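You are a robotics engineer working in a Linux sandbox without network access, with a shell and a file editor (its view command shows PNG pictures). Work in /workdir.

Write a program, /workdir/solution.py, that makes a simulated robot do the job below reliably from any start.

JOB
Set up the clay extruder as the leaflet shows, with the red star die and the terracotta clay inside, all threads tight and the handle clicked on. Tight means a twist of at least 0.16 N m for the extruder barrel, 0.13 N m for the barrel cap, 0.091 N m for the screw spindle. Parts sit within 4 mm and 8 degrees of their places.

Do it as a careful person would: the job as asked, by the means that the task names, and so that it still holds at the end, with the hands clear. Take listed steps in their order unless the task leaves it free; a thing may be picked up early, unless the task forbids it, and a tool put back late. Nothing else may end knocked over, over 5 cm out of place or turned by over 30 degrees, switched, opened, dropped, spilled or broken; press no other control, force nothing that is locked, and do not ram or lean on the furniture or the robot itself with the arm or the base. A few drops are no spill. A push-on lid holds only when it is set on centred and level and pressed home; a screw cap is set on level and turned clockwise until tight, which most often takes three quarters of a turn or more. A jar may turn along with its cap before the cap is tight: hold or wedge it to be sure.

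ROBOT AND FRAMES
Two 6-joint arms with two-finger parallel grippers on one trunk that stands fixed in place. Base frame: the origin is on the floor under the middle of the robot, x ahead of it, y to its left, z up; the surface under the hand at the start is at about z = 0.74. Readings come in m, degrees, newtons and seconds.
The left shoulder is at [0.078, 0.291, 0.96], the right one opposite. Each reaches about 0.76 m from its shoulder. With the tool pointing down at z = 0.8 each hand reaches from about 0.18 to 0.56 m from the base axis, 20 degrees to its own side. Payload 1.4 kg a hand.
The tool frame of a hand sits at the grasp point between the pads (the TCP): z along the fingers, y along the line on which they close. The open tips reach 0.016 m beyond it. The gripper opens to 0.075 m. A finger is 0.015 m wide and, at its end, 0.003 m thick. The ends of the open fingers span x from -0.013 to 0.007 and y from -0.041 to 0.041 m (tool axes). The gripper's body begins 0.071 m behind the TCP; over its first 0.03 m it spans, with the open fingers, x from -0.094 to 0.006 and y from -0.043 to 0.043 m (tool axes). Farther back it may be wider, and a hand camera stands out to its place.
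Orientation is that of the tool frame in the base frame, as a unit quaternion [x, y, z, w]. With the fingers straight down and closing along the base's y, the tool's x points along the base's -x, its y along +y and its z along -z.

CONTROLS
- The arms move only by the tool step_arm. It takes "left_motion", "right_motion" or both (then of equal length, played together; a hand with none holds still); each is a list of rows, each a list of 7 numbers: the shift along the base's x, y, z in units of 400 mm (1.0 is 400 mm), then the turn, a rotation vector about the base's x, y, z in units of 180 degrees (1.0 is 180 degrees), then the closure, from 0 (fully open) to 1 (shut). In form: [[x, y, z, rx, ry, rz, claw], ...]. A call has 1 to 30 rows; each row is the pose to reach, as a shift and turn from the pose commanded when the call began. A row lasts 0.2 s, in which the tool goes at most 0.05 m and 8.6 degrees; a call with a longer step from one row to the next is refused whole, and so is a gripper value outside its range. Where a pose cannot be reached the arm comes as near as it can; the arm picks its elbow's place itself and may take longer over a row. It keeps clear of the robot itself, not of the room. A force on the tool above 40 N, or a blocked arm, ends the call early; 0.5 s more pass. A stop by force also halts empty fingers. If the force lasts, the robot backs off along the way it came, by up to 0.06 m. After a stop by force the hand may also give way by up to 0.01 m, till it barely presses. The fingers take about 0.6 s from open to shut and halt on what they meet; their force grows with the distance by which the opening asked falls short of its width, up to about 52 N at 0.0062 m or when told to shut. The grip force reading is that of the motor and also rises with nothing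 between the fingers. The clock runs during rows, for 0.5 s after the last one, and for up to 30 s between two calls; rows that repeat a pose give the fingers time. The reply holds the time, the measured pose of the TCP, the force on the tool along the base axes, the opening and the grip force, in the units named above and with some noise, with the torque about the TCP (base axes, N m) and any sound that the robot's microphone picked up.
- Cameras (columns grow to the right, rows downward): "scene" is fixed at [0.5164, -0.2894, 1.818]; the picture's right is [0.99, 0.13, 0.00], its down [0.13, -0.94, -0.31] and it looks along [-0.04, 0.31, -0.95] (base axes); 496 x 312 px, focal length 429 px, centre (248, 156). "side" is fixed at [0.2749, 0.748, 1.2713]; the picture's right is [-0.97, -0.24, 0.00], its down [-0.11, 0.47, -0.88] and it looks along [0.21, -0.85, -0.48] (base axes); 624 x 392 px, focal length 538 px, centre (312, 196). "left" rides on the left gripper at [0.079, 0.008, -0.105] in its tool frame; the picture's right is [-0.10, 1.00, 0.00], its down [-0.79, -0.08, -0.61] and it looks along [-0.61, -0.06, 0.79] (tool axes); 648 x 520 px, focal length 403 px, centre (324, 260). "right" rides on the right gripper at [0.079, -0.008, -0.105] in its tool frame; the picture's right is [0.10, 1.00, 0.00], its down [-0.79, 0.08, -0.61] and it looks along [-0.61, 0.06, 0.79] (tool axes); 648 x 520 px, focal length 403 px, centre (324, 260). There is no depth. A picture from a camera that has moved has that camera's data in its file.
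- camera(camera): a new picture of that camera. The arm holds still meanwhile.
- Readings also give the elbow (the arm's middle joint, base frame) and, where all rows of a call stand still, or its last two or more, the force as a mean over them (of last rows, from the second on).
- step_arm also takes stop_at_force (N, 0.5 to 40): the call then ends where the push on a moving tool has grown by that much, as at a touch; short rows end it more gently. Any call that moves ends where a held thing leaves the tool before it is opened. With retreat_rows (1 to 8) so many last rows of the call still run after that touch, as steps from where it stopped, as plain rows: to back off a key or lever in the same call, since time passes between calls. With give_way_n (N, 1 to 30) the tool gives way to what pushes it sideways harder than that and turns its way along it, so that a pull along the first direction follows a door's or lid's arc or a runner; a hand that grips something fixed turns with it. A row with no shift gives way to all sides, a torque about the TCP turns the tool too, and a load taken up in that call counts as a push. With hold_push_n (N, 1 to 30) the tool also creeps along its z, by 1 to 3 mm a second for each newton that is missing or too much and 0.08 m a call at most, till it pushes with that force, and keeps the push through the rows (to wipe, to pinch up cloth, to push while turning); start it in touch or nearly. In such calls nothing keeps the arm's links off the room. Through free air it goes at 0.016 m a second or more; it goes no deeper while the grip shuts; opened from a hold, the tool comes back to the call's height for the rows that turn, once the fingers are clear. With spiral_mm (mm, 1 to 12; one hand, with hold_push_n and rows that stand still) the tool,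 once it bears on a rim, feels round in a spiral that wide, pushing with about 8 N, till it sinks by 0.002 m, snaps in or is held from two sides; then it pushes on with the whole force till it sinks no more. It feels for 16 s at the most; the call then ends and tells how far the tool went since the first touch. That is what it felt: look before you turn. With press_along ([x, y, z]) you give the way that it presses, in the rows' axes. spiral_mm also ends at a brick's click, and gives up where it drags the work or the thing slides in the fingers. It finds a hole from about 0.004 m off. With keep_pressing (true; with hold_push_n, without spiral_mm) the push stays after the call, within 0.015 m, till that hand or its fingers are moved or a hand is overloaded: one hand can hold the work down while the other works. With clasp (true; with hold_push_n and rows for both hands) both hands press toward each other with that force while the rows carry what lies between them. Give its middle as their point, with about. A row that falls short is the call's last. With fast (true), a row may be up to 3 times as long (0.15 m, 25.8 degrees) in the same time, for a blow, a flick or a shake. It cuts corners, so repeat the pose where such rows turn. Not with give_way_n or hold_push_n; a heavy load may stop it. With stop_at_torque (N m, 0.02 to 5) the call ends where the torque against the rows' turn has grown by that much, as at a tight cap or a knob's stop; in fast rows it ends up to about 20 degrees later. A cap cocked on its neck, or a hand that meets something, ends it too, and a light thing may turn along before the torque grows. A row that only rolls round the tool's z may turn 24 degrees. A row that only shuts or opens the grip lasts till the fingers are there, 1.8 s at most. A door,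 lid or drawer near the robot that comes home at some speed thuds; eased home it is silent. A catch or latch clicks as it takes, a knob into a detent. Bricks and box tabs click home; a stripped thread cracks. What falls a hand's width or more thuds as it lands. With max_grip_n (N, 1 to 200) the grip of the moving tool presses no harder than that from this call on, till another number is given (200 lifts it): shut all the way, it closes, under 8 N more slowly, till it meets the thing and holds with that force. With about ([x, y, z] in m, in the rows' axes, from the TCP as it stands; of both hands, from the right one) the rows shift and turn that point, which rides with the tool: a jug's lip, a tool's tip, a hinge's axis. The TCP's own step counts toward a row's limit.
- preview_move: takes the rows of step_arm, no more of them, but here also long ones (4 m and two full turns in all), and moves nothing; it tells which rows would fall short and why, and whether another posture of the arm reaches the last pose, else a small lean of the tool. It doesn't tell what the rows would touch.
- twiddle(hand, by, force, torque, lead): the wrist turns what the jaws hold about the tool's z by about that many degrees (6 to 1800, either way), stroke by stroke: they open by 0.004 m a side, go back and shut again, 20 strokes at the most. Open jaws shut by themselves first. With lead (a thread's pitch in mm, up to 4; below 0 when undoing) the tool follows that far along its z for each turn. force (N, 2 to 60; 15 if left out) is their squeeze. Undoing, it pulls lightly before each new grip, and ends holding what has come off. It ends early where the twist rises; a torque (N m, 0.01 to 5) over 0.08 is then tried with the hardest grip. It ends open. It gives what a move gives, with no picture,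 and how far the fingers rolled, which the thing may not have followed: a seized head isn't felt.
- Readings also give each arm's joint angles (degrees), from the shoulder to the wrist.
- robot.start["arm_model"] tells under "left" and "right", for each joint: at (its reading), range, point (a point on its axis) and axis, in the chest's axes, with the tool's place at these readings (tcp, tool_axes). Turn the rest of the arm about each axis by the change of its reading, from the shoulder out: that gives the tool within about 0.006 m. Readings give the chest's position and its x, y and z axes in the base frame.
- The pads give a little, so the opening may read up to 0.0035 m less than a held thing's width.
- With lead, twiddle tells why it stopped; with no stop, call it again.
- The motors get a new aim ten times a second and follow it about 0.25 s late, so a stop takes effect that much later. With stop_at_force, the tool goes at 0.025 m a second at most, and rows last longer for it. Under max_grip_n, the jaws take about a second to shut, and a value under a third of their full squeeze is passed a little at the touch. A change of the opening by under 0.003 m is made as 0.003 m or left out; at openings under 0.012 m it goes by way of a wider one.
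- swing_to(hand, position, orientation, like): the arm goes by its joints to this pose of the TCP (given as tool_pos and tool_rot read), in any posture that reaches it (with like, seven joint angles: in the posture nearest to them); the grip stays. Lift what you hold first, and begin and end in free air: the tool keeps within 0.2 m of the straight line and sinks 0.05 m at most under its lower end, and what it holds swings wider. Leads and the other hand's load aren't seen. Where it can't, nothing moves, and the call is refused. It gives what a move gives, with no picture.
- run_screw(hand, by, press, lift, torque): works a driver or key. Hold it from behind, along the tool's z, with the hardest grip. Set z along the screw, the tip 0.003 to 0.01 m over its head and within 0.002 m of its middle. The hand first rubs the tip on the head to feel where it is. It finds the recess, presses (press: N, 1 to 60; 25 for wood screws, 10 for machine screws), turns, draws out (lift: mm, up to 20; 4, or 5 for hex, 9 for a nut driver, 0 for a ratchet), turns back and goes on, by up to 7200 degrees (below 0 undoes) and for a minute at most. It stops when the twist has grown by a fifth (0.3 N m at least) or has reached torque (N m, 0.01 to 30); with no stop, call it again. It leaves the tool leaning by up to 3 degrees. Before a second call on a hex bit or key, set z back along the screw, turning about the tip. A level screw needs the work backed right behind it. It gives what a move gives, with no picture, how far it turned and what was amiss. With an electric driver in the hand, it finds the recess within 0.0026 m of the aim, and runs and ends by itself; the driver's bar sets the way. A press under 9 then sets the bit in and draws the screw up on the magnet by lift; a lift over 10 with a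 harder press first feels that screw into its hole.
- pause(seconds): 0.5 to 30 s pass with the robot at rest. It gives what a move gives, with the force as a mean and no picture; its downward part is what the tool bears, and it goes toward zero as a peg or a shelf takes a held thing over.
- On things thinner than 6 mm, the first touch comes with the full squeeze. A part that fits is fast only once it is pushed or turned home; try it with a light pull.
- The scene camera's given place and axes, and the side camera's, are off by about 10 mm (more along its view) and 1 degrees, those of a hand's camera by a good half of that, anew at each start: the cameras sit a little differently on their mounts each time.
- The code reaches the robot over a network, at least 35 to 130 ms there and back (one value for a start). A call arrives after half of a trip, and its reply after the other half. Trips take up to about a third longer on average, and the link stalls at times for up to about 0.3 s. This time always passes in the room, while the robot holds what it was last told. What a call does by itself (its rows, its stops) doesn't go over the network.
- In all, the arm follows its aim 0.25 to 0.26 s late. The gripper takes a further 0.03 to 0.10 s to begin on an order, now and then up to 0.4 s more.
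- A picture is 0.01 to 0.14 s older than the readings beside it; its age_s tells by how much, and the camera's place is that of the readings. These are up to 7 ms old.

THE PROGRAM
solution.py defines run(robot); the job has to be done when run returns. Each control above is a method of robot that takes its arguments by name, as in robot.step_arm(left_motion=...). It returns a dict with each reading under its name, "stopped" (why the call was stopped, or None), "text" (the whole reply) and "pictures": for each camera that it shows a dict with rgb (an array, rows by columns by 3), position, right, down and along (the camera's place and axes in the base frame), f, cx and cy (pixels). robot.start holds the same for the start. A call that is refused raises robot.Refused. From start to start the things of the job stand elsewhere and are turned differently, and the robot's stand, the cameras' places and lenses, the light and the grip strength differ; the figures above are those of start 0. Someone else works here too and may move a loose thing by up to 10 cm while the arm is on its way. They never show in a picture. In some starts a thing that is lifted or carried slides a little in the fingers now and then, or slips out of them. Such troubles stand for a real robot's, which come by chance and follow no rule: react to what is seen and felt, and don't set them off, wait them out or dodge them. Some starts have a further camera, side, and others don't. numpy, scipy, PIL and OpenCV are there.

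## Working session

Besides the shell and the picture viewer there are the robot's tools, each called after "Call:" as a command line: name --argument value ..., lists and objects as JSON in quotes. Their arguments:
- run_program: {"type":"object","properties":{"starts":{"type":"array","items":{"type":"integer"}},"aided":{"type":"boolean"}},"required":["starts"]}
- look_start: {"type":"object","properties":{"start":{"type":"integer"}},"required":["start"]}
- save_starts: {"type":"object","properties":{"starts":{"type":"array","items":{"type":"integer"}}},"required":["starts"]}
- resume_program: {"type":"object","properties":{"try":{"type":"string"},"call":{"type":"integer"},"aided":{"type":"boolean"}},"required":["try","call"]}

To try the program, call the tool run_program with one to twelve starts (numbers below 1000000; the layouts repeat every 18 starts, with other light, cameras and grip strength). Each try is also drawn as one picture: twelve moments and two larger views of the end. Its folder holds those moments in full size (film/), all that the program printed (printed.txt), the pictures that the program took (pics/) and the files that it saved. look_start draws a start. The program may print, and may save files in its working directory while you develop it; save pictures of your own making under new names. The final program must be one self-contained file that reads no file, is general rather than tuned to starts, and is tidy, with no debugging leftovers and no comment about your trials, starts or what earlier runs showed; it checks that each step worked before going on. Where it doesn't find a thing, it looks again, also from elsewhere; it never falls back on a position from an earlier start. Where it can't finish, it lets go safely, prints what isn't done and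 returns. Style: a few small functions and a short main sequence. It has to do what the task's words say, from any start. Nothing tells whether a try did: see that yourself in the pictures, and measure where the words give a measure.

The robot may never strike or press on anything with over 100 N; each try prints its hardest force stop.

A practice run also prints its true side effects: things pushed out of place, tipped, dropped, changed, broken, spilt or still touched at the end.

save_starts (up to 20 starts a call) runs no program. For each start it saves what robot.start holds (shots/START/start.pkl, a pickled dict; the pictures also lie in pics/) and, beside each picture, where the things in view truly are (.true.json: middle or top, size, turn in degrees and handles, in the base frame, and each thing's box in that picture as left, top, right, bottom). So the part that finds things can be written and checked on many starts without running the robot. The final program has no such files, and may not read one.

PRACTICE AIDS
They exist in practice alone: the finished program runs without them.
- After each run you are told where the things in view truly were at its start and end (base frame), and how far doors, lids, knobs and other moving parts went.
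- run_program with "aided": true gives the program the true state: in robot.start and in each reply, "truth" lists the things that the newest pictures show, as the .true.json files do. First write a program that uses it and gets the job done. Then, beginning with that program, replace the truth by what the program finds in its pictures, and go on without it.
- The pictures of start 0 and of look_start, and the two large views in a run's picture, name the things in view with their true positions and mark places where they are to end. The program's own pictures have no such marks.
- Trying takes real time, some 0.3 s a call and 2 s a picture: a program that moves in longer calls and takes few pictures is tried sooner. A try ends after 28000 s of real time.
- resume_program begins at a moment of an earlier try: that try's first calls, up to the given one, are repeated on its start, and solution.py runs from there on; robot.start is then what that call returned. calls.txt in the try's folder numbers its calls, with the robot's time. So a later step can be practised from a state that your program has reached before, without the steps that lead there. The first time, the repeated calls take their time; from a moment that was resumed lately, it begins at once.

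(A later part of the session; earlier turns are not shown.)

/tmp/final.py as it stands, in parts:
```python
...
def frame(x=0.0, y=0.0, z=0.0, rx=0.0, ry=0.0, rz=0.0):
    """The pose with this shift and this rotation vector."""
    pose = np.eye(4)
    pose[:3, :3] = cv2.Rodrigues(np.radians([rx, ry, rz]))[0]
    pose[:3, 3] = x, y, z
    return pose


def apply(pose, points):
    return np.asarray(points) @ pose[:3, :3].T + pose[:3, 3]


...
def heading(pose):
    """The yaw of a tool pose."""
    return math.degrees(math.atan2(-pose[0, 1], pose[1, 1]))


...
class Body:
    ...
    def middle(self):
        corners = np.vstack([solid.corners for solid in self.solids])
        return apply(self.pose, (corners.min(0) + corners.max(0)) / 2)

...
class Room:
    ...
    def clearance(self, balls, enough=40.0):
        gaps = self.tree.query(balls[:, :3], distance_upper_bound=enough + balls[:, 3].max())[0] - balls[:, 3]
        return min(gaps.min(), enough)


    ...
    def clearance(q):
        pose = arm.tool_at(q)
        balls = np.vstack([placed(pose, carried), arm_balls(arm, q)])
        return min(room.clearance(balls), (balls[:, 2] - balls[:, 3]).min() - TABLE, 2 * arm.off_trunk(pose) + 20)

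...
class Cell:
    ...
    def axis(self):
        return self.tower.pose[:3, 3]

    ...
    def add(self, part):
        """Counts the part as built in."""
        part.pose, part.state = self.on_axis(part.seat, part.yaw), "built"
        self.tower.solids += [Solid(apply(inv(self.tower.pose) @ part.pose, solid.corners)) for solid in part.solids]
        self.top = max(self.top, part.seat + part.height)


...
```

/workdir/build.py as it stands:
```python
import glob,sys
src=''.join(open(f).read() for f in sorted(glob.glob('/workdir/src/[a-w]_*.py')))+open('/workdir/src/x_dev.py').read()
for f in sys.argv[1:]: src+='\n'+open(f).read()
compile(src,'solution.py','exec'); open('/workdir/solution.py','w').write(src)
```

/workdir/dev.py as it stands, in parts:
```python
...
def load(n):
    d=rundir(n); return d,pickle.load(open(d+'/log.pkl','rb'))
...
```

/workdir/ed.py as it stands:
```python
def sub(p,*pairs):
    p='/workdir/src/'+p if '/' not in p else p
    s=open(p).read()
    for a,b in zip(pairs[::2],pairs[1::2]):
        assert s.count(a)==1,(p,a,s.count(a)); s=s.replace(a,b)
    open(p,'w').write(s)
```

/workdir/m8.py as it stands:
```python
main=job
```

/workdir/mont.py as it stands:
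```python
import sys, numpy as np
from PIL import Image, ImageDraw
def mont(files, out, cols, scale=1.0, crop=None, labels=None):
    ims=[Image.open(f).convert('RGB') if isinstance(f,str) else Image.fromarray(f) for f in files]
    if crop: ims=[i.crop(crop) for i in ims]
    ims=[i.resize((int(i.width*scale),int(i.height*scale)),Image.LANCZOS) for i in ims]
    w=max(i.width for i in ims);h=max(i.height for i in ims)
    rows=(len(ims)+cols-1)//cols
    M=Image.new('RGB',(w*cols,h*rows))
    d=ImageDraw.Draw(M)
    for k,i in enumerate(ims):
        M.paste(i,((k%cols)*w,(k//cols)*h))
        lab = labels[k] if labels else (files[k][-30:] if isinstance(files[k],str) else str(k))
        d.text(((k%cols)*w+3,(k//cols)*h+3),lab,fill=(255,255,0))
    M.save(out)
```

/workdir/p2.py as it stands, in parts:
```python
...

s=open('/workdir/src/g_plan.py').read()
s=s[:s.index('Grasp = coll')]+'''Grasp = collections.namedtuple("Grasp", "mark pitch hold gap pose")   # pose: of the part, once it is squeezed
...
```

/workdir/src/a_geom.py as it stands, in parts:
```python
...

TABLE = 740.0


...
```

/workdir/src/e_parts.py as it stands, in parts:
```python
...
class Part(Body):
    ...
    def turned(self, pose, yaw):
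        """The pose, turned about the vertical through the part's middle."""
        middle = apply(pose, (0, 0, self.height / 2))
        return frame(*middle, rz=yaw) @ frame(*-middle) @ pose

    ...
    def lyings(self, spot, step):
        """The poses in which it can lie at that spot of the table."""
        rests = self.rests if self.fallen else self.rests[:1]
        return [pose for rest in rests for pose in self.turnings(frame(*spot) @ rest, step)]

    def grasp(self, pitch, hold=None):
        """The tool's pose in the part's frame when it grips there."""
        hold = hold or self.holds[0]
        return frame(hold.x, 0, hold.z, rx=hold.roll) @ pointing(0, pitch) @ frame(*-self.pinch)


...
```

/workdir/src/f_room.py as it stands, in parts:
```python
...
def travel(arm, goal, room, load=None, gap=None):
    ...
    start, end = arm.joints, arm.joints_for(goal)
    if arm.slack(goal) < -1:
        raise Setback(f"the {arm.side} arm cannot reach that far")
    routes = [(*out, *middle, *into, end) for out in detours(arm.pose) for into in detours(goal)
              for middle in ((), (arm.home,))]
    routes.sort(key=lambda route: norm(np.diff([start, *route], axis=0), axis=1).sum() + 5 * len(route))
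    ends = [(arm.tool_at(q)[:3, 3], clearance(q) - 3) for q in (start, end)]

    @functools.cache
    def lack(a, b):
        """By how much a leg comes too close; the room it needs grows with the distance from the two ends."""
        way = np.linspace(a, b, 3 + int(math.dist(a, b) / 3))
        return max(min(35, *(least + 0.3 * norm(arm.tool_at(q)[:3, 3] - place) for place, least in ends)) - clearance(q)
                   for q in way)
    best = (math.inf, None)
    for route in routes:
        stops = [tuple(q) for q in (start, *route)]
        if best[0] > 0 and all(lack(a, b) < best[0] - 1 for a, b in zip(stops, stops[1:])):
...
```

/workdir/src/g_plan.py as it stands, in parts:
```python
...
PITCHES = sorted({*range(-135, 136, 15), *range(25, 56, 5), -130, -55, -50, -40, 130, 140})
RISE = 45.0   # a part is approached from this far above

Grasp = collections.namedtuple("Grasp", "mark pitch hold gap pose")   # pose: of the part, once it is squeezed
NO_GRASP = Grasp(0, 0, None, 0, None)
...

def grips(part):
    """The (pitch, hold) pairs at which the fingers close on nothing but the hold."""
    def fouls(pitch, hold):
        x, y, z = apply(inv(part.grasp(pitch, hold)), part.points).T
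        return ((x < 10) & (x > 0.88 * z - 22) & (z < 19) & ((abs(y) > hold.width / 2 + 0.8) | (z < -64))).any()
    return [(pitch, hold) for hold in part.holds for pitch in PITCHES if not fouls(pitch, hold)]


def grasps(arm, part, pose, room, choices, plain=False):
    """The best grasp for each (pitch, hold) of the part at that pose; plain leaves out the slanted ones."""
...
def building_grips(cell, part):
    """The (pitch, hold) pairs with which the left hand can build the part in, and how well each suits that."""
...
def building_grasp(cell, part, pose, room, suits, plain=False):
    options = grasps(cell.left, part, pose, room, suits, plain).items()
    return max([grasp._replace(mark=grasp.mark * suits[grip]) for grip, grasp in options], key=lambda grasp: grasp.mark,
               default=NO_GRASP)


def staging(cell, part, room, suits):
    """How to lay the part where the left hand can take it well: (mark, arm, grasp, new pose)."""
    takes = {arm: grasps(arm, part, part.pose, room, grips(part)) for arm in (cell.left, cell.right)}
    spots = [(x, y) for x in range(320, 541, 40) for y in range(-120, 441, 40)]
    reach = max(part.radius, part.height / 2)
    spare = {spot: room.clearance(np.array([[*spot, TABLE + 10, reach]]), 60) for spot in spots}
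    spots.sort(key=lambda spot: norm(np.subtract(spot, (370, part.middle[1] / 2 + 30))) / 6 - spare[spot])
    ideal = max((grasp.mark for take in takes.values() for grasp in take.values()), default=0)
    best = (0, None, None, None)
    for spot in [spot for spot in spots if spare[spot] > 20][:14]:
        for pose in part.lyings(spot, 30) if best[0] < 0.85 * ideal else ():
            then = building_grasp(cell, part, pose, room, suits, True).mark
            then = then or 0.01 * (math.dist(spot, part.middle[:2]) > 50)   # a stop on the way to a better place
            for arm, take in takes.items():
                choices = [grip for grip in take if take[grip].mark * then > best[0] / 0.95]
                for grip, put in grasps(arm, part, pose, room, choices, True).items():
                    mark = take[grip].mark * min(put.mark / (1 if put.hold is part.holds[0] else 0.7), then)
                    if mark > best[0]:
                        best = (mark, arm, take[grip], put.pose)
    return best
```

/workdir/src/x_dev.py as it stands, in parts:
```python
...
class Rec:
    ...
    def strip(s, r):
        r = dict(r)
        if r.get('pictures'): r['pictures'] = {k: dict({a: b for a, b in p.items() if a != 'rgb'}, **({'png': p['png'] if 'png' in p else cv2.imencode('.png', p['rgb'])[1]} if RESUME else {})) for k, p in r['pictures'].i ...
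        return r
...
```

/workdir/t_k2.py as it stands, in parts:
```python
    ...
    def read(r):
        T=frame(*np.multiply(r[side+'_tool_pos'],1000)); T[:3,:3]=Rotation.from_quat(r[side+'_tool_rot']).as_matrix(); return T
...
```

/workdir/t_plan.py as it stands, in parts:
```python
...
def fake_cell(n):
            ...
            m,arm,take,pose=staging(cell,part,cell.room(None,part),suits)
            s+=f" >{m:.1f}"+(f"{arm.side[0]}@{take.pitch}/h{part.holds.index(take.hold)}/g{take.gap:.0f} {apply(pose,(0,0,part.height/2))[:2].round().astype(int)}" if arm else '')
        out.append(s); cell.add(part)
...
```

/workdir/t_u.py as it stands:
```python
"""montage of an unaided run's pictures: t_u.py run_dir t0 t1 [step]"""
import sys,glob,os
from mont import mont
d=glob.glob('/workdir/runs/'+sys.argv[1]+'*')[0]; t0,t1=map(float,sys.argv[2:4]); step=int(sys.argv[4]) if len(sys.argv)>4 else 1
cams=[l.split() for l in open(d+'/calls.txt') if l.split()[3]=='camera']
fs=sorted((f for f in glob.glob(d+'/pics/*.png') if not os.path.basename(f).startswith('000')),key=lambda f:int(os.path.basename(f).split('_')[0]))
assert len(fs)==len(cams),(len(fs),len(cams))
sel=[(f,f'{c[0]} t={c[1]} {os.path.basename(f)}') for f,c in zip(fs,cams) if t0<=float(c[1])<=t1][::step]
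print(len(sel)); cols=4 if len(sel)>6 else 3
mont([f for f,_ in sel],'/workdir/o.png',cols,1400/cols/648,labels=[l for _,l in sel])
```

```bash
cd /workdir; python3 build.py e5.py m8.py; cp solution.py dev_solution.py; cp bak/final_0135.py solution.py; head -20 dev.py; OMP_NUM_THREADS=1 python3 t_falls.py '0[23]*' 2>&1 | sort -k3,3 -s | cut -c1-150
```

```text
"""dev loader: execs the source modules into this namespace"""
import glob,pickle,sys,os
for _f in sorted(glob.glob('/workdir/src/[a-w]_*.py')): exec(compile(open(_f).read(),_f,'exec'))
from zoom import zoom
from mont import mont
np.set_printoptions(precision=2,suppress=True,linewidth=200)
class Fake:
    Refused=KeyError
    def __init__(s,start): s.start=start
def start(n): return pickle.load(open(f'/workdir/shots/{n}/start.pkl','rb'))
def overlay(v,bodies,k=3,pad=25,reach=1):
    pts=[];allp=[]
    for b in bodies:
        e=v.edges(b,reach); u=v.pixels(e[0],b.pose); ok=(abs(v.misses(b,e))<1)&(e[3]>.2)
        pts+=[(u[ok],(255,255,0)),(u[~ok],(255,0,0))]; allp.append(u)
    u=np.vstack(allp)
    if not len(u): u=np.array([[200,200],[300,300.]])
    return zoom(v.rgb,(*(u.min(0)-pad),*(u.max(0)+pad)),k,pts,flip=v.arm is not None)
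exec(compile(open('/workdir/src/x_dev.py').read(),'x_dev','exec')); LOUD=True
from PIL import Image
027_start109 95 barrel  tool-stand [-90. 291.] 118 rest-stand [-135.  242.] 19 tilt 95 moved 66
031_start143 152 barrel  tool-stand [120. 200.] 83 rest-stand [116. 162.] 19 tilt 95 moved 39
031_start144 149 barrel  tool-stand [ 33. 222.] 107 rest-stand [ 18. 153.] 19 tilt 95 moved 71
031_start146 164 barrel  tool-stand [-198. -104.] 72 rest-stand [-184. -116.] 19 tilt 95 moved 19
032_start143 101 barrel  tool-stand [117. 199.] 73 rest-stand [135. 175.] 19 tilt 95 moved 30
032_start143 168 barrel  tool-stand [-178.  284.] 68 rest-stand [-160.  265.] 19 tilt 95 moved 27
032_start150 105 barrel  tool-stand [-65. 109.] 188 rest-stand [ 31. 120.] 19 tilt 95 moved 96
033_start157 102 barrel DROP tool-stand [-81.  31.] 158 rest-stand [-120.  -44.] 19 tilt 95 moved 84
033_start158 123 barrel DROP tool-stand [-19.   3.] 155 rest-stand [-71.   5.] 43 tilt 133 moved 52
033_start159 137 barrel DROP tool-stand [-57.   8.] 162 rest-stand [-252.  -54.] 19 tilt 95 moved 205
033_start159 201 barrel  tool-stand [-194.  -66.] 64 rest-stand [-185.  -76.] 19 tilt 95 moved 14
033_start160 103 barrel DROP tool-stand [-23.  48.] 162 rest-stand [ 57. 110.] 19 tilt 95 moved 101
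033_start161 119 barrel DROP tool-stand [-64.  62.] 153 rest-stand [-64. 174.] 19 tilt 95 moved 112
033_start162 125 barrel DROP tool-stand [-57.  52.] 151 rest-stand [-72. 141.] 19 tilt 95 moved 91
033_start163 168 barrel DROP tool-stand [-69.  28.] 174 rest-stand [-272.   74.] 19 tilt 95 moved 208
033_start164 121 barrel DROP tool-stand [-35. -11.] 142 rest-stand [-124.  -10.] 19 tilt 95 moved 89
035_start182 119 barrel  tool-stand [-196. -103.] 71 rest-stand [-197. -109.] 19 tilt 95 moved 6
030_start126 303 cap  tool-stand [-129. -110.] 70 rest-stand [-129. -161.] 11 tilt 180 moved 51
031_start143 508 cap DROP tool-stand [-168.  315.] 63 rest-stand [-158.  329.] 19 tilt 90 moved 17
031_start144 495 cap DROP tool-stand [-152.  -67.] 87 rest-stand [-232.   -4.] 19 tilt 93 moved 102
031_start145 537 cap DROP tool-stand [-201.  296.] 59 rest-stand [-158.  333.] 11 tilt 180 moved 57
031_start146 490 cap DROP tool-stand [-122.   98.] 51 rest-stand [-150.   89.] 11 tilt 0 moved 30
033_start159 548 cap DROP tool-stand [-29. -43.] 210 rest-stand [-110. -212.] 19 tilt 94 moved 188
033_start160 559 cap DROP tool-stand [-36. -43.] 208 rest-stand [ -12. -385.] 19 tilt 90 moved 343
033_start162 538 cap DROP tool-stand [-19. -13.] 209 rest-stand [ -41. -103.] 11 tilt 0 moved 93
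033_start163 550 cap DROP tool-stand [-14. -32.] 209 rest-stand [-198.  -25.] 11 tilt 0 moved 184
033_start164 496 cap DROP tool-stand [-39. -56.] 198 rest-stand [-118.  117.] 19 tilt 93 moved 190
031_start143 329 clay DROP tool-stand [-126.  350.] 82 rest-stand [-82. 283.] 10 tilt 90 moved 81
031_start144 323 clay DROP tool-stand [-159.  247.] 41 rest-stand [-176.  241.] 10 tilt 90 moved 18
031_start145 293 clay DROP tool-stand [-146.  152.] 58 rest-stand [-157.  140.] 10 tilt 90 moved 16
031_start146 316 clay DROP tool-stand [-162.    7.] 73 rest-stand [-168.    2.] 10 tilt 90 moved 8
033_start157 260 clay DROP tool-stand [ 68. -13.] 234 rest-stand [147.  31.] 10 tilt 90 moved 90
033_start159 362 clay DROP tool-stand [13. 41.] 235 rest-stand [ 27. 146.] 10 tilt 90 moved 106
033_start160 320 clay DROP tool-stand [ 4. 46.] 246 rest-stand [  7. 104.] 10 tilt 90 moved 58
033_start161 293 clay DROP tool-stand [-32.  18.] 229 rest-stand [-133.   33.] 10 tilt 90 moved 102
033_start162 309 clay DROP tool-stand [53. 57.] 222 rest-stand [98. 58.] 10 tilt 90 moved 45
033_start163 323 clay DROP tool-stand [6. 5.] 241 rest-stand [ 12. 137.] 10 tilt 90 moved 132
033_start164 302 clay DROP tool-stand [-82.  14.] 241 rest-stand [-82. -32.] 10 tilt 90 moved 46
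031_start143 75 die DROP tool-stand [-136.  256.] 53 rest-stand [-148.  228.] 6 tilt 0 moved 30
031_start144 73 die DROP tool-stand [-178.  302.] 54 rest-stand [-190.  285.] 6 tilt 0 moved 21
031_start145 77 die DROP tool-stand [-198.  258.] 72 rest-stand [-185.  245.] 6 tilt 180 moved 19
031_start146 75 die DROP tool-stand [-194. -123.] 78 rest-stand [-118. -148.] 6 tilt 180 moved 80
033_start163 72 die  tool-stand [ -64. -229.] 81 rest-stand [ -42. -221.] 6 tilt 0 moved 24
031_start143 1074 handle DROP tool-stand [-127.  290.] 64 rest-stand [-150.  309.] 12 tilt 0 moved 30
031_start146 836 handle DROP tool-stand [-122. -140.] 82 rest-stand [ -19. -194.] 12 tilt 180 moved 117
033_start159 943 handle DROP tool-stand [-14. -14.] 278 rest-stand [-623.   10.] -729 tilt 90 moved 610
033_start162 956 handle DROP tool-stand [-56.  28.] 290 rest-stand [-182.   47.] 11 tilt 90 moved 127
033_start163 942 handle DROP tool-stand [-48.  -8.] 291 rest-stand [-83. -30.] 21 tilt 167 moved 41
033_start164 852 handle DROP tool-stand [-11. -25.] 299 rest-stand [ -89. -149.] 12 tilt 0 moved 146
031_start143 409 piston DROP tool-stand [-175.  282.] 76 rest-stand [-129.  267.] 11 tilt 90 moved 48
031_start144 401 piston DROP tool-stand [-94. 360.] 74 rest-stand [-70. 336.] 11 tilt 90 moved 35
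031_start145 366 piston  tool-stand [ 16. 160.] 82 rest-stand [ 18. 191.] 11 tilt 90 moved 31
031_start145 412 piston DROP tool-stand [-192.  162.] 50 rest-stand [-239.  141.] 11 tilt 0 moved 51
031_start145 457 piston  tool-stand [-241.  145.] 77 rest-stand [-214.  152.] 11 tilt 90 moved 28
031_start146 396 piston DROP tool-stand [-150.  -10.] 76 rest-stand [-145.  -22.] 11 tilt 180 moved 13
032_start152 256 piston  tool-stand [-4. -1.] 262 rest-stand [-8. 93.] 11 tilt 90 moved 94
032_start154 248 piston  tool-stand [-223. -138.] 75 rest-stand [-213. -134.] 11 tilt 0 moved 11
032_start155 258 piston  tool-stand [-69. -43.] 212 rest-stand [-51. -82.] 11 tilt 90 moved 43
033_start159 464 piston DROP tool-stand [ 46. -41.] 213 rest-stand [ 65. -38.] 11 tilt 0 moved 19
033_start160 438 piston DROP tool-stand [-25. -21.] 210 rest-stand [-68.   4.] 11 tilt 90 moved 50
033_start161 392 piston DROP tool-stand [-17. -14.] 232 rest-stand [-1.  1.] 158 tilt 57 moved 22
033_start162 412 piston DROP tool-stand [ -7. -71.] 217 rest-stand [  -8. -240.] 11 tilt 90 moved 169
033_start163 451 piston DROP tool-stand [ 6. 31.] 208 rest-stand [ 96. 162.] 11 tilt 90 moved 159
033_start164 401 piston DROP tool-stand [ 1. -3.] 216 rest-stand [-171.   94.] 11 tilt 0 moved 197
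034_start169 235 piston  tool-stand [ -89. -164.] 75 rest-stand [ -90. -138.] 11 tilt 90 moved 26
027_start109 466 spindle  tool-stand [-187. -128.] 66 rest-stand [-208.  -52.] 14 tilt 90 moved 79
030_start127 408 spindle  tool-stand [ -43. -146.] 73 rest-stand [  19. -199.] 14 tilt 90 moved 81
030_start127 465 spindle  tool-stand [-222.  -66.] 58 rest-stand [-235.  -77.] 14 tilt 90 moved 17
032_start153 433 spindle  tool-stand [-84. -22.] 221 rest-stand [-173.  174.] 14 tilt 90 moved 216
032_start153 478 spindle  tool-stand [-182.  153.] 56 rest-stand [-186.  174.] 14 tilt 90 moved 22
033_start159 753 spindle DROP tool-stand [-42. -13.] 275 rest-stand [-69.  19.] 17 tilt 96 moved 42
033_start160 755 spindle DROP tool-stand [-96. -29.] 279 rest-stand [-49.  -7.] 21 tilt 106 moved 51
033_start162 776 spindle DROP tool-stand [-25.  -7.] 254 rest-stand [ 67. 289.] 14 tilt 90 moved 310
033_start163 743 spindle DROP tool-stand [-42. -25.] 272 rest-stand [-70. -59.] 16 tilt 97 moved 44
033_start164 683 spindle DROP tool-stand [-64. -44.] 258 rest-stand [-180.  103.] 14 tilt 90 moved 187
035_start183 482 spindle  tool-stand [-194.   40.] 68 rest-stand [-145.   68.] 11 tilt 79 moved 57
035_start188 426 spindle  tool-stand [ -84. -125.] 157 rest-stand [ -81. -186.] 14 tilt 90 moved 61
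```

```bash
cd /workdir; cat > t_mc4.py <<'EOF'
"""fallen parts: does the chain of stagings end in a building grasp?  t_mc4.py seed count part-indices [patch.py]"""
from t_plan import *
for f in sys.argv[4:]: exec(open(f).read())
seed=int(sys.argv[1]); rng=np.random.default_rng(seed); ks=[int(c) for c in sys.argv[3]]; res=[]; t00=time.time()
while len(res)<int(sys.argv[2]):
    lay=int(rng.integers(18)); cell=fake_cell(lay); k=int(rng.choice(ks)); part=cell.parts[k]
    spot=(rng.uniform(260,640),cell.axis[1]+rng.uniform(-280,280)); r=int(rng.integers(1,3 if k==6 else len(part.rests))); yaw=rng.uniform(0,360)
    if any(p.pose is None for p in cell.parts): continue
    for p in cell.parts[:k]: cell.add(p)
    room=cell.room(None,part); part.fallen=True; part.pose=part.turned(frame(*spot)@part.rests[r],yaw)
    if room.clearance(np.c_[apply(part.pose,part.points),np.ones(len(part.points))])<8: continue
    suits=building_grips(cell,part); out=[]; ok=False; t0=time.time()
    for moves in range(7):
        g=building_grasp(cell,part,part.pose,room,suits).mark
        if g<=max(.5-.15*moves,0):
            m,arm,take,pose=staging(cell,part,room,suits)
            if m>1.5*g:
                part.pose=pose; out.append(f'{m:.3f}{arm.side[0]}->{part.middle[:2].round().astype(int)}/{np.degrees(np.arccos(pose[2,2])):.0f}'); continue
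        ok=g>0; out.append(f'g{g:.2f}'); break
    res.append((ok,len(out)-1)); print('ok ' if ok else 'BAD',lay,part.name,r,(np.array(spot)).round(),*out,round(time.time()-t0),'s',flush=True)
print('ok',sum(o for o,_ in res),'of',len(res),'moves',np.mean([m for o,m in res if o]).round(2),'time',round(time.time()-t00))
EOF
export OMP_NUM_THREADS=1; (timeout 560 python3 t_mc4.py 1 24 6 > /tmp/a1.txt 2>&1 &) ; timeout 560 python3 t_mc4.py 2 24 6 > /tmp/a2.txt 2>&1; sleep 15; cat /tmp/a1.txt /tmp/a2.txt
```

```text
BAD 8 handle 2 [621. 101.] g0.00 1 s
ok  11 handle 2 [270. 292.] 0.574l->[360 120]/80 g0.94 10 s
ok  17 handle 1 [413. -66.] 0.508l->[320  80]/80 g0.87 9 s
ok  0 handle 2 [367.  42.] 0.210r->[360 -80]/80 g0.92 9 s
BAD 13 handle 1 [629. 159.] g0.00 1 s
ok  8 handle 2 [584. 352.] 0.386l->[320 160]/80 g0.96 10 s
ok  3 handle 2 [587. 361.] 0.558l->[320 280]/80 g0.96 10 s
ok  11 handle 1 [263. 232.] 0.304l->[320 240]/80 g0.93 10 s
ok  7 handle 2 [367. -59.] 0.555r->[320 -80]/80 g0.93 10 s
ok  15 handle 2 [626.  54.] 0.551l->[360  40]/80 g0.90 10 s
ok  8 handle 2 [609. 483.] 0.391l->[360 120]/80 g0.93 9 s
ok  1 handle 2 [353. 200.] 0.554l->[360 120]/80 g0.94 9 s
ok  15 handle 2 [284. 432.] 0.354l->[360 120]/80 g0.86 9 s
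ok  2 handle 1 [380. 357.] 0.510l->[320 240]/80 g0.93 9 s
ok  10 handle 1 [262.  17.] 0.355r->[400   0]/80 g0.83 9 s
ok  9 handle 2 [424. 306.] 0.548l->[320 160]/80 g0.96 10 s
ok  1 handle 2 [390.  74.] 0.556l->[360 120]/80 g0.94 9 s
ok  13 handle 2 [352.  14.] 0.395l->[360 120]/80 g0.94 10 s
ok  16 handle 1 [550. 161.] 0.188l->[360 120]/80 g0.94 8 s
ok  3 handle 2 [579. 277.] 0.543l->[320 240]/80 g0.90 10 s
ok  5 handle 1 [400.  81.] 0.511r->[400  40]/80 g0.83 9 s
ok  7 handle 1 [379.  -5.] 0.511r->[400 -40]/80 g0.83 9 s
ok  2 handle 2 [554. 413.] 0.072l->[360 120]/80 g0.86 10 s
ok  12 handle 2 [609. 256.] 0.561l->[320 280]/80 g0.96 10 s
ok 22 of 24 moves 1.0 time 221
ok  15 handle 1 [373. 426.] 0.522l->[320 240]/80 g0.93 9 s
ok  6 handle 2 [537. -75.] 0.072l->[320 -80]/80 g0.93 8 s
ok  17 handle 1 [611.  84.] 0.120l->[360 120]/80 g0.94 9 s
ok  12 handle 1 [300. -17.] 0.454r->[400   0]/80 g0.83 8 s
ok  8 handle 2 [493. 484.] 0.554l->[320 160]/80 g0.96 11 s
ok  1 handle 2 [389.  63.] 0.541l->[360 160]/80 g0.96 8 s
ok  4 handle 1 [275. 163.] 0.216r->[360  80]/80 g0.83 9 s
ok  17 handle 1 [329. 158.] 0.351l->[360 120]/80 g0.94 9 s
ok  1 handle 1 [ 577. -174.] 0.508r->[400   0]/80 g0.83 6 s
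ok  9 handle 2 [346. 206.] 0.452r->[320  80]/80 g0.93 10 s
ok  1 handle 1 [373. 289.] 0.506l->[320 240]/80 g0.85 7 s
ok  1 handle 1 [ 373. -225.] 0.516l->[360   0]/80 g0.94 6 s
ok  9 handle 1 [282. 370.] 0.173l->[360 200]/80 g0.95 8 s
ok  4 handle 1 [279. -12.] 0.447r->[360 -80]/80 g0.78 8 s
ok  14 handle 2 [263. -47.] 0.543l->[360  40]/80 g0.90 9 s
ok  13 handle 1 [375. 213.] 0.508l->[320 240]/80 g0.93 9 s
ok  12 handle 2 [626. -97.] 0.048r->[ 400 -120]/80 g0.93 8 s
ok  17 handle 2 [ 553. -144.] 0.379r->[ 400 -120]/80 g0.90 8 s
ok  4 handle 2 [280. 317.] 0.568l->[360 120]/80 g0.94 10 s
ok  17 handle 1 [357. 168.] 0.521l->[320 240]/80 g0.85 9 s
ok  10 handle 2 [414. 416.] 0.557l->[320 280]/80 g0.96 11 s
ok  0 handle 2 [277. 264.] 0.569l->[360 120]/80 g0.94 9 s
ok  2 handle 2 [333. 277.] 0.558l->[360 120]/80 g0.86 12 s
ok  9 handle 1 [261. 328.] 0.287l->[320 240]/80 g0.85 8 s
ok 24 of 24 moves 1.0 time 222
```

```bash
cd /workdir; cat > t_h7.py <<'EOF'
from t_plan import *
cell=fake_cell(1); part=cell.parts[6]
for p in cell.parts[:6]: cell.add(p)
room=cell.room(None,part); part.fallen=True; suits=building_grips(cell,part)
spot=tuple(map(float,sys.argv[1:3]))
for yaw in range(-180,180,30):
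    part.pose=part.turned(frame(*spot)@part.rests[2],yaw)
    takes={a.side[0]:{(g[0],part.holds.index(g[1])):round(v.mark,2) for g,v in grasps(a,part,part.pose,room,grips(part)).items()} for a in (cell.left,cell.right)}
    m,arm,take,pose=staging(cell,part,room,suits)
    print(yaw,round(m,3),arm and (arm.side,take.pitch,part.holds.index(take.hold),pose[:3,3].round(),pose[2,2].round(1)),{k:sorted({g[0] for g in v}) for k,v in takes.items()},flush=True)
print(part.holds)
EOF
export OMP_NUM_THREADS=1; (python3 t_h7.py 320 120 > /tmp/a1.txt 2>&1 &) ; python3 t_h7.py 455 20 > /tmp/a2.txt 2>&1; sleep 20; cat /tmp/a1.txt /tmp/a2.txt | sed 's/np.float64//g' | cut -c1-260
```

```text
-180 0.402 ('left', 140, 4, array([354., 110., 779.]), (0.2)) {'l': [-45, -40, -30, -15, 0, 15, 25, 30, 35, 40, 135, 140], 'r': [-15, 0, 15, 25, 30, 35, 40]}
-150 0.56 ('left', -40, 4, array([354., 110., 779.]), (0.2)) {'l': [-135, -130, -45, -40, -30, -15, 0, 15, 25, 30, 35, 40, 45, 50, 135, 140], 'r': [-135, -130, 0, 15, 25, 30, 35, 40, 45, 50]}
-120 0.554 ('right', 45, 4, array([314.,  30., 779.]), (0.2)) {'l': [-135, -130, -45, -40, -30, -15, 0, 15, 25, 30, 35, 40, 45, 50, 135, 140], 'r': [-135, -130, 15, 25, 30, 35, 40, 45, 50]}
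-90 0.546 ('right', 45, 4, array([314.,  30., 779.]), (0.2)) {'l': [-45, -40, -30, -15, 0, 15, 25, 30, 135, 140], 'r': [-135, -130, 0, 15, 25, 30, 35, 40, 45, 50]}
-60 0.538 ('right', 45, 4, array([314.,  30., 779.]), (0.2)) {'l': [-45, -40, -30, 135], 'r': [-135, -130, -15, 0, 15, 25, 30, 35, 40, 45, 50]}
-30 0.382 ('right', 45, 4, array([314.,  30., 779.]), (0.2)) {'l': [], 'r': [-135, -130, 0, 15, 25, 30, 35, 40, 45, 50]}
0 0.004 ('right', 15, 3, array([360.,  68., 752.]), (0.0)) {'l': [], 'r': [0, 15, 25, 30]}
30 0.135 ('left', 140, 4, array([354., 110., 779.]), (0.2)) {'l': [-45, -40, -30, -15, 0, 15, 25, 30, 35, 40, 135, 140], 'r': []}
60 0.537 ('left', 45, 4, array([308., 160., 779.]), (0.2)) {'l': [-135, -130, -45, -40, -30, -15, 0, 15, 25, 30, 35, 40, 45, 50, 135, 140], 'r': []}
90 0.562 ('left', 140, 4, array([354., 110., 779.]), (0.2)) {'l': [-135, -130, -45, -40, -30, -15, 0, 15, 25, 30, 35, 40, 45, 50, 135, 140], 'r': []}
120 0.554 ('left', 45, 4, array([308., 160., 779.]), (0.2)) {'l': [-135, -130, -40, -30, -15, 0, 15, 25, 30, 35, 40, 45, 50], 'r': [-45, -40, -30, -15, 0, 15, 25, 30, 35, 135, 140]}
150 0.397 ('left', -135, 4, array([308., 160., 779.]), (0.2)) {'l': [-135, -130, -30, -15, 0, 15, 25, 30, 35, 40, 45, 50], 'r': [-45, -40, -30, -15, 0, 15, 25, 30, 35, 40, 45, 50, 135]}
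[Hold(x=0, z=17, width=22, twist=50, roll=0), Hold(x=-22, z=17, width=22, twist=50, roll=0), Hold(x=0, z=11, width=23, twist=50, roll=0), Hold(x=0, z=(12.0), width=(24.0), twist=np.int64(20), roll=90), Hold(x=7, z=(12.0), width=(24.0), twist=np.int64(20), roll
-180 0.546 ('right', 45, 4, array([314., -50., 779.]), (0.2)) {'l': [-135, -130, 15, 25, 30, 35, 40, 45, 50], 'r': [-135, -130, 15, 25, 30, 35, 40, 45, 50]}
-150 0.554 ('right', 45, 4, array([314., -50., 779.]), (0.2)) {'l': [-135, -130, 15, 25, 30, 35, 40, 45, 50], 'r': [-135, -130, 15, 25, 30, 35, 40, 45, 50]}
-120 0.551 ('right', 45, 4, array([314., -50., 779.]), (0.2)) {'l': [-135, -130, -30, 15, 25, 30, 35, 40, 45, 50, 140], 'r': [-135, -130, 15, 25, 30, 35, 40, 45, 50]}
-90 0.543 ('right', 45, 4, array([314., -50., 779.]), (0.2)) {'l': [-45, -40, -30, -15, 15, 25, 30, 135, 140], 'r': [-135, -130, 0, 15, 25, 30, 35, 40, 45, 50]}
-60 0.45 ('right', -135, 4, array([314., -50., 779.]), (0.2)) {'l': [], 'r': [-135, -130, -45, -40, -30, -15, 0, 15, 25, 30, 35, 40, 45, 50, 135, 140]}
-30 0.533 ('right', -40, 4, array([400.,  68., 779.]), (0.2)) {'l': [], 'r': [-45, -40, -30, -15, 0, 15, 45, 135, 140]}
0 0.203 ('left', -40, 4, array([354., 110., 779.]), (0.2)) {'l': [-45, -40, -30, -15, 135, 140], 'r': [-45, -40, -30, -15, 0, 135]}
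30 0.545 ('left', -40, 4, array([354., 110., 779.]), (0.2)) {'l': [-45, -40, -30, -15, 0, 15, 135, 140], 'r': []}
60 0.173 ('left', -40, 4, array([354., 110., 779.]), (0.2)) {'l': [-45, -40, -30, -15, 0, 15, 25, 135], 'r': []}
90 0.39 ('left', 45, 4, array([350.,  46., 779.]), (0.2)) {'l': [-135, -130, -15, 0, 15, 25, 30, 35, 40, 45, 50], 'r': [-45, -40, -30, -15, 0, 15, 135, 140]}
120 0.549 ('left', 45, 4, array([350.,  46., 779.]), (0.2)) {'l': [-135, -130, 0, 15, 25, 30, 35, 40, 45, 50], 'r': [-135, -130, -45, -40, -30, -15, 0, 15, 25, 30, 35, 40, 45, 50, 135]}
150 0.554 ('left', 45, 4, array([350.,  46., 779.]), (0.2)) {'l': [-135, -130, 15, 25, 30, 35, 40, 45, 50], 'r': [-135, -130, -15, 15, 25, 30, 35, 40, 45, 50]}
[Hold(x=0, z=17, width=22, twist=50, roll=0), Hold(x=-22, z=17, width=22, twist=50, roll=0), Hold(x=0, z=11, width=23, twist=50, roll=0), Hold(x=0, z=(12.0), width=(24.0), twist=np.int64(20), roll=90), Hold(x=7, z=(12.0), width=(24.0), twist=np.int64(20), roll
```

```bash
cd /workdir; export OMP_NUM_THREADS=1; ls shots | tr '\n' ' '; echo
sed -i 's|{apply(pose,(0,0,part.height/2))\[:2\].round().astype(int)}" if arm|{apply(pose,(0,0,part.height/2))[:2].round().astype(int)}y{abs(pose[1,2]):.1f}" if arm|' t_plan.py
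(python3 t_plan.py 0 1 2 3 4 5 6 7 8 > /tmp/p0a.txt 2>&1 &) ; python3 t_plan.py 9 10 11 12 13 14 15 16 17 > /tmp/p0b.txt 2>&1; sleep 20; cat /tmp/p0a.txt /tmp/p0b.txt > /tmp/p0.txt; python3 - <<'EOF'
for l in open('/tmp/p0.txt'):
    print(l.split()[0], ' | '.join(x.strip() for x in l.split(' ',1)[1].split('|') if '>' in x))
EOF
```

```text
0 1 10 11 12 13 14 15 16 17 18 19 2 20 21 22 23 24 25 27 28 29 3 30 31 32 33 34 35 4 44 5 6 7 8 9 
0 bar 0.0@0 >0.9l@-75/h0/g47 [320 280]y1.0 | cap 0.0@0 >1.0r@30/h0/g56 [360 -80]y0.0 | spi 0.0@90 >0.8r@90/h0/g43 [360 -80]y0.9
1 bar 0.1@75 >0.9l@-90/h0/g47 [360 200]y0.9 | spi 0.0@0 >0.6r@135/h1/g25 [360 -80]y0.9
2 bar 0.0@0 >0.7l@130/h0/g56 [320 200]y1.0 | cap 0.0@0 >0.6r@45/h0/g56 [360   0]y0.0 | spi 0.5@90 >0.7l@105/h1/g25 [320 120]y1.0
3 bar 0.0@0 >0.9l@-90/h0/g47 [320 120]y0.9 | pis 0.0@0 >1.0r@50/h0/g38 [360  40]y0.0 | spi 0.5@90 >0.9l@-90/h0/g43 [360 200]y0.9
4 bar 0.3@75 >0.9l@120/h0/g47 [320 120]y1.0 | spi 0.0@0 >0.1r@-45/h2/g40 [360   0]y0.9
5 bar 0.0@75 >0.5l@-75/h1/g47 [320 320]y1.0
6 bar 0.0@0 >0.4l@120/h0/g47 [320  40]y1.0 | pis 0.3@50 >0.5r@50/h0/g38 [360  40]y0.0
7 spi 0.0@0 >0.9l@-45/h0/g43 [360 120]y1.0 | han 0.0@0 >1.0r@45/h0/g39 [360   0]y0.0 9 s
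8 bar 0.5@75 >0.8r@-50/h0/g47 [320 160]y1.0 | spi 0.0@0 >0.8l@120/h0/g43 [360 120]y0.9
9 bar 0.0@0 >0.9l@130/h0/g47 [360 200]y1.0 | spi 0.0@0 >0.3l@135/h2/g40 [360 120]y1.0
10 bar 0.0@0 >0.9l@130/h0/g47 [360 280]y1.0 | cap 0.3@45 >0.5r@45/h0/g56 [400   0]y0.0
11 bar 0.0@0 >0.7l@120/h0/g47 [320 320]y0.9 | spi 0.0@0 >0.9l@-75/h0/g43 [360 120]y0.9
12 bar 0.1@60 >0.7l@90/h0/g47 [320 360]y0.5 | spi 0.0@0 >0.3l@135/h2/g40 [360 120]y1.0 | han 0.5@50 >0.5l@45/h1/g48 [360   0]y0.0 12 s
13 cap 0.0@50 >1.0r@35/h0/g56 [360   0]y0.0 | spi 0.0@0 >0.8r@105/h0/g43 [360   0]y0.5 | han 0.3@50 >0.3l@50/h1/g48 [360  80]y0.0 11 s
14 bar 0.1@75 >0.6l@-90/h0/g47 [360 240]y0.9 | pis 0.1@50 >1.0r@50/h0/g38 [360 -40]y0.0 | spi 0.0@0 >0.9r@90/h0/g43 [360 -40]y0.5
15 spi 0.0@0 >0.9l@-90/h0/g43 [360 200]y0.9 | han 0.0@0 >0.6r@50/h0/g48 [360   0]y0.0 9 s
16 bar 0.3@75 >0.9l@90/h0/g47 [360 200]y0.9 | pis 0.0@0 >1.0r@30/h0/g38 [400 -80]y0.0 | cap 0.0@0 >0.9r@45/h0/g56 [400 -80]y0.0 | spi 0.4@90 >0.9l@-90/h0/g43 [360  40]y0.9
17 bar 0.0@0 >0.9l@130/h0/g47 [360 400]y0.9 | spi 0.0@0 >0.5l@-55/h0/g43 [360  80]y1.0
```

```bash
cd /workdir; export OMP_NUM_THREADS=1; python3 - <<'EOF'
from ed import sub
s=open('src/g_plan.py').read()
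i=s.index('def staging(')
s=s[:i]+'''def convenience(cell, part, pose, room, suits, stop):
    """How good a place to lay the part in this is. With stop, a place on the way to a better one counts a little."""
    worth, middle = building_grasp(cell, part, pose, room, suits, True).mark, apply(pose, (0, 0, part.height / 2))
    if stop and not worth and norm(middle - part.middle) > 50:
        ways = sum(len(grasps(arm, part, pose, room, grips(part), True)) for arm in (cell.left, cell.right))
        worth = STOP_WORTH * min(ways / 60, 1)
    return worth * min(1, (middle[0] - EDGE) / (110 + 100 * abs(pose[1, 2])))   # it should not roll off the table


def staging(cell, part, room, suits):
    """How to lay the part where the left hand can take it well: (mark, arm, grasp, new pose)."""
    takes = {arm: grasps(arm, part, part.pose, room, grips(part)) for arm in (cell.left, cell.right)}
    spots = [(x, y) for x in range(320, 541, 40) for y in range(-120, 441, 40)]
    reach = max(part.radius, part.height / 2)
    spare = {spot: room.clearance(np.array([[*spot, TABLE + 10, reach]]), 60) for spot in spots}
    spots.sort(key=lambda spot: norm(np.subtract(spot, (390, part.middle[1] / 2 + 30))) / 6 - spare[spot])
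    ideal = max((grasp.mark for take in takes.values() for grasp in take.values()), default=0)
    best = (0, None, None, None)
    for spot in [spot for spot in spots if spare[spot] > 20][:18]:
        for pose in part.lyings(spot, 30) if best[0] < 0.85 * ideal else ():
            then = convenience(cell, part, pose, room, suits, best[0] < STOP_WORTH * ideal)
            for arm, take in takes.items():
                choices = [grip for grip in take if take[grip].mark * then > best[0] / 0.95]
                for grip, put in grasps(arm, part, pose, room, choices, True).items():
                    mark = take[grip].mark * min(put.mark / (1 if put.hold is part.holds[0] else 0.7), then)
                    if mark > best[0]:
                        best = (mark, arm, take[grip], put.pose)
    return best


'''
open('src/g_plan.py','w').write(s)
sub('g_plan.py','''RISE = 45.0   # a part is approached from this far above
''','''RISE = 45.0   # a part is approached from this far above
STOP_WORTH = 0.01
''')
sub('a_geom.py','TABLE = 740.0\n','TABLE, EDGE = 740.0, 200.0   # the z of the table\'s top and the x of its near edge\n')
EOF
(python3 t_plan.py 0 1 2 3 4 5 6 7 8 > /tmp/p1a.txt 2>&1 &) ; python3 t_plan.py 9 10 11 12 13 14 15 16 17 > /tmp/p1b.txt 2>&1; sleep 25; cat /tmp/p1a.txt /tmp/p1b.txt > /tmp/p1.txt; python3 - <<'EOF'
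for l in open('/tmp/p1.txt'):
    print(l.split()[0], ' | '.join(x.strip() for x in l.split(' ',1)[1].split('|') if '>' in x), l.split()[-2])
EOF
```

```text
0 bar 0.0@0 >0.9l@-75/h0/g47 [360 -40]y0.5 | cap 0.0@0 >1.0r@30/h0/g56 [400 -80]y0.0 | spi 0.0@90 >0.9r@90/h0/g43 [320   0]y0.0 16
1 bar 0.1@75 >0.9l@-90/h0/g47 [400 200]y0.9 | spi 0.0@0 >0.6r@135/h1/g25 [400 -80]y0.9 13
2 bar 0.0@0 >0.6l@130/h0/g56 [360 400]y0.5 | cap 0.0@0 >0.6r@45/h0/g56 [360   0]y0.0 | spi 0.5@90 >0.6l@105/h1/g25 [360 160]y0.5 12
3 bar 0.0@0 >0.9l@-90/h0/g47 [360  40]y0.5 | pis 0.0@0 >1.0r@50/h0/g38 [400  40]y0.0 | spi 0.5@90 >0.8l@-90/h0/g43 [360  40]y0.5 19
4 bar 0.3@75 >0.8l@120/h0/g47 [360 120]y0.5 | spi 0.0@0 >0.1r@-45/h2/g40 [400 -80]y0.5 15
5 bar 0.0@75 >0.5l@-50/h1/g47 [480 -40]y0.5 7
6 bar 0.0@0 >0.4l@120/h0/g47 [360 280]y0.5 | pis 0.3@50 >0.5r@50/h0/g38 [360  40]y0.0 10
7 spi 0.0@0 >0.9l@-45/h0/g43 [400 -40]y0.5 | han 0.0@0 >1.0r@45/h0/g39 [360   0]y0.0 13 s 13
8 bar 0.5@75 >0.9l@-90/h0/g47 [400 160]y0.9 | spi 0.0@0 >0.8l@120/h0/g43 [360 120]y0.5 12
9 bar 0.0@0 >0.9l@130/h0/g47 [360 200]y0.5 | spi 0.0@0 >0.3l@135/h2/g40 [400 120]y0.9 11
10 bar 0.0@0 >0.9l@130/h0/g47 [360 280]y0.5 | cap 0.3@45 >0.5r@45/h0/g56 [400   0]y0.0 8
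11 bar 0.0@0 >0.7l@120/h0/g47 [360 320]y0.5 | spi 0.0@0 >0.9l@-75/h0/g43 [400   0]y0.5 13
12 bar 0.1@60 >0.6l@90/h0/g47 [320 360]y0.0 | spi 0.0@0 >0.3l@135/h2/g40 [400   0]y0.5 | han 0.5@50 >0.5l@45/h1/g48 [400   0]y0.0 17 s 17
13 cap 0.0@50 >1.0r@35/h0/g56 [400   0]y0.0 | spi 0.0@0 >0.9l@-60/h0/g43 [400   0]y0.5 | han 0.3@50 >0.3l@50/h1/g48 [360  80]y0.0 12 s 12
14 bar 0.1@75 >0.6l@105/h0/g47 [360 280]y0.5 | pis 0.1@50 >1.0r@50/h0/g38 [400 -40]y0.0 | spi 0.0@0 >0.9r@90/h0/g43 [400 -80]y0.9 12
15 spi 0.0@0 >0.9l@-105/h0/g43 [400  80]y0.5 | han 0.0@0 >0.6r@50/h0/g48 [400   0]y0.0 12 s 12
16 bar 0.3@75 >0.9l@90/h0/g47 [360 200]y0.5 | pis 0.0@0 >1.0r@30/h0/g38 [400 -80]y0.0 | cap 0.0@0 >0.9r@45/h0/g56 [400 -80]y0.0 | spi 0.4@90 >0.9l@105/h0/g43 [360 120]y0.5 15
17 bar 0.0@0 >0.9l@130/h0/g47 [360 400]y0.5 | spi 0.0@0 >0.4l@-55/h0/g43 [360  80]y0.5 14
```

```bash
cd /workdir; export OMP_NUM_THREADS=1; cat > t_h8.py <<'EOF'
from t_plan import *
cell=fake_cell(1); part=cell.parts[6]
for p in cell.parts[:6]: cell.add(p)
room=cell.room(None,part); part.fallen=True; suits=building_grips(cell,part)
for x,y,yaw in eval(sys.argv[1]):
    part.pose=part.turned(frame(x,y)@part.rests[2],yaw); out=[]; t0=time.time()
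    for moves in range(5):
        g=building_grasp(cell,part,part.pose,room,suits).mark
        if g<=max(.5-.15*moves,0):
            m,arm,take,pose=staging(cell,part,room,suits)
            if m>1.5*g:
                part.pose=pose; out.append(f'{m:.4f}{arm.side[0]}->{part.middle[:2].round().astype(int)}/{np.degrees(np.arccos(pose[2,2])):.0f}/h{heading(pose@frame(rx=-90)):.0f} {time.time()-t0:.0f}s'); continue
        out.append(f'g{g:.2f}'); break
    print(x,y,yaw,*out,flush=True)
EOF
(python3 t_h8.py '[(320,120,0),(315,125,-10),(300,130,-5),(280,150,0)]' > /tmp/a1.txt 2>&1 &) ; python3 t_h8.py '[(462,15,5),(465,20,0),(466,20,185),(466,40,-10),(466,40,10)]' > /tmp/a2.txt 2>&1; sleep 30; cat /tmp/a1.txt /tmp/a2.txt
```

```text
462 15 5 0.2774l->[400 120]/80/h150 13s g0.94
465 20 0 0.1300r->[400  80]/80/h-180 14s g0.92
466 20 185 0.5447l->[360  40]/80/h60 15s g0.90
466 40 -10 0.1685r->[400  80]/80/h-180 14s g0.92
466 40 10 0.1714l->[400 120]/80/h150 14s g0.94
```

```bash
cd /workdir; sleep 100; cat /tmp/a1.txt; pgrep -af t_h8; python3 t_u.py 038_start307 1428 1475
```

```text
320 120 0 0.0035r->[400  80]/90/h-120 102s 0.5513l->[400 120]/80/h150 112s g0.94
315 125 -10 0.2341r->[400  40]/80/h-30 14s g0.94
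300 130 -5 0.1729r->[400  40]/80/h-30 14s g0.94
280 150 0 0.0219r->[320   0]/80/h150 14s g0.93
14
```

View /workdir/o.png

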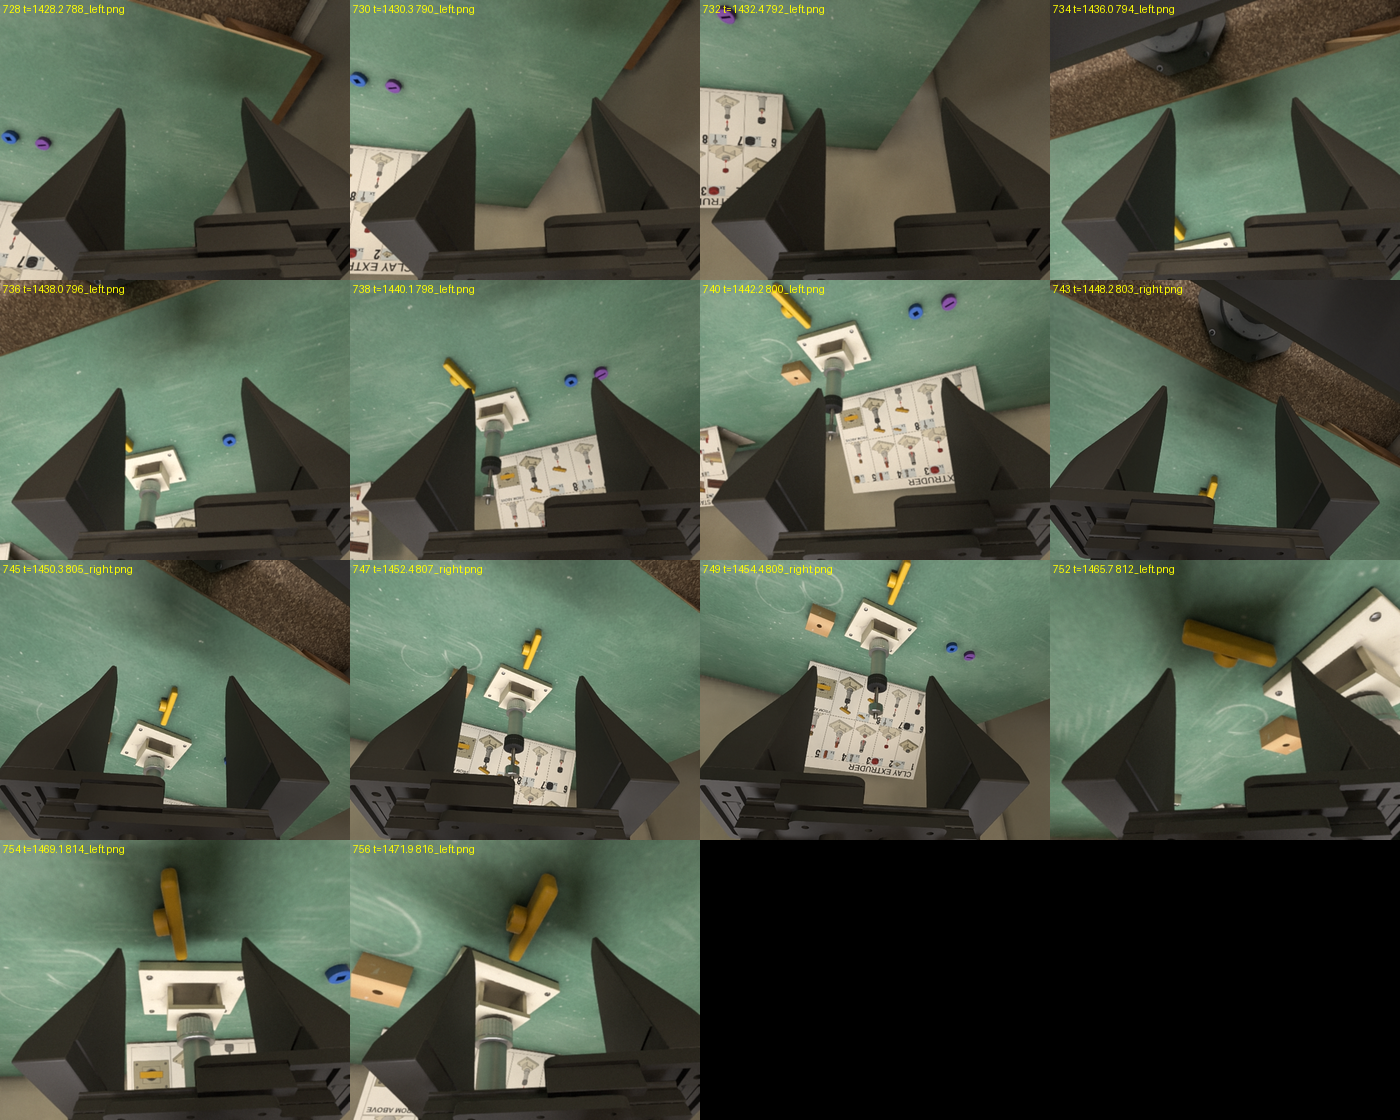

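```bash
cd /workdir; export OMP_NUM_THREADS=1; python3 - <<'EOF'
from ed import sub
sub('g_plan.py','def grips(part):','@functools.cache\ndef grips(part):')
EOF
cat > t_cl2.py <<'EOF'
import glob,pickle,numpy as np,cv2,sys
from mont import mont
ims=[];lab=[]
for f in sorted(glob.glob('runs/03[45]*/ck_survey*.pkl'))[-36:]:
    S=pickle.load(open(f,'rb')); c=S['clutter']; im=np.zeros((170,260,3),np.uint8)+40
    px=lambda p:(int((600-p[1])/4),int((870-p[0])/4))
    for p in c[np.argsort(c[:,2])]:
        u=px(p); im[u[1],u[0]]=(255,80,80) if p[2]>790 else (255,255,0) if p[2]>760 else (80,160,255)
    cv2.circle(im,px(S['tower'][:3,3]),12,(255,255,255),1)
    for p in S['parts']:
        if p[0] is not None: cv2.circle(im,px(p[0][:3,3]),2,(0,255,0),1)
    ims.append(im); lab.append(f[5:].replace('/ck_survey',' ').replace('.pkl',''))
mont(ims,'o.png',6,1.0,labels=lab)
EOF
python3 t_cl2.py
```

```text
(no output)
```

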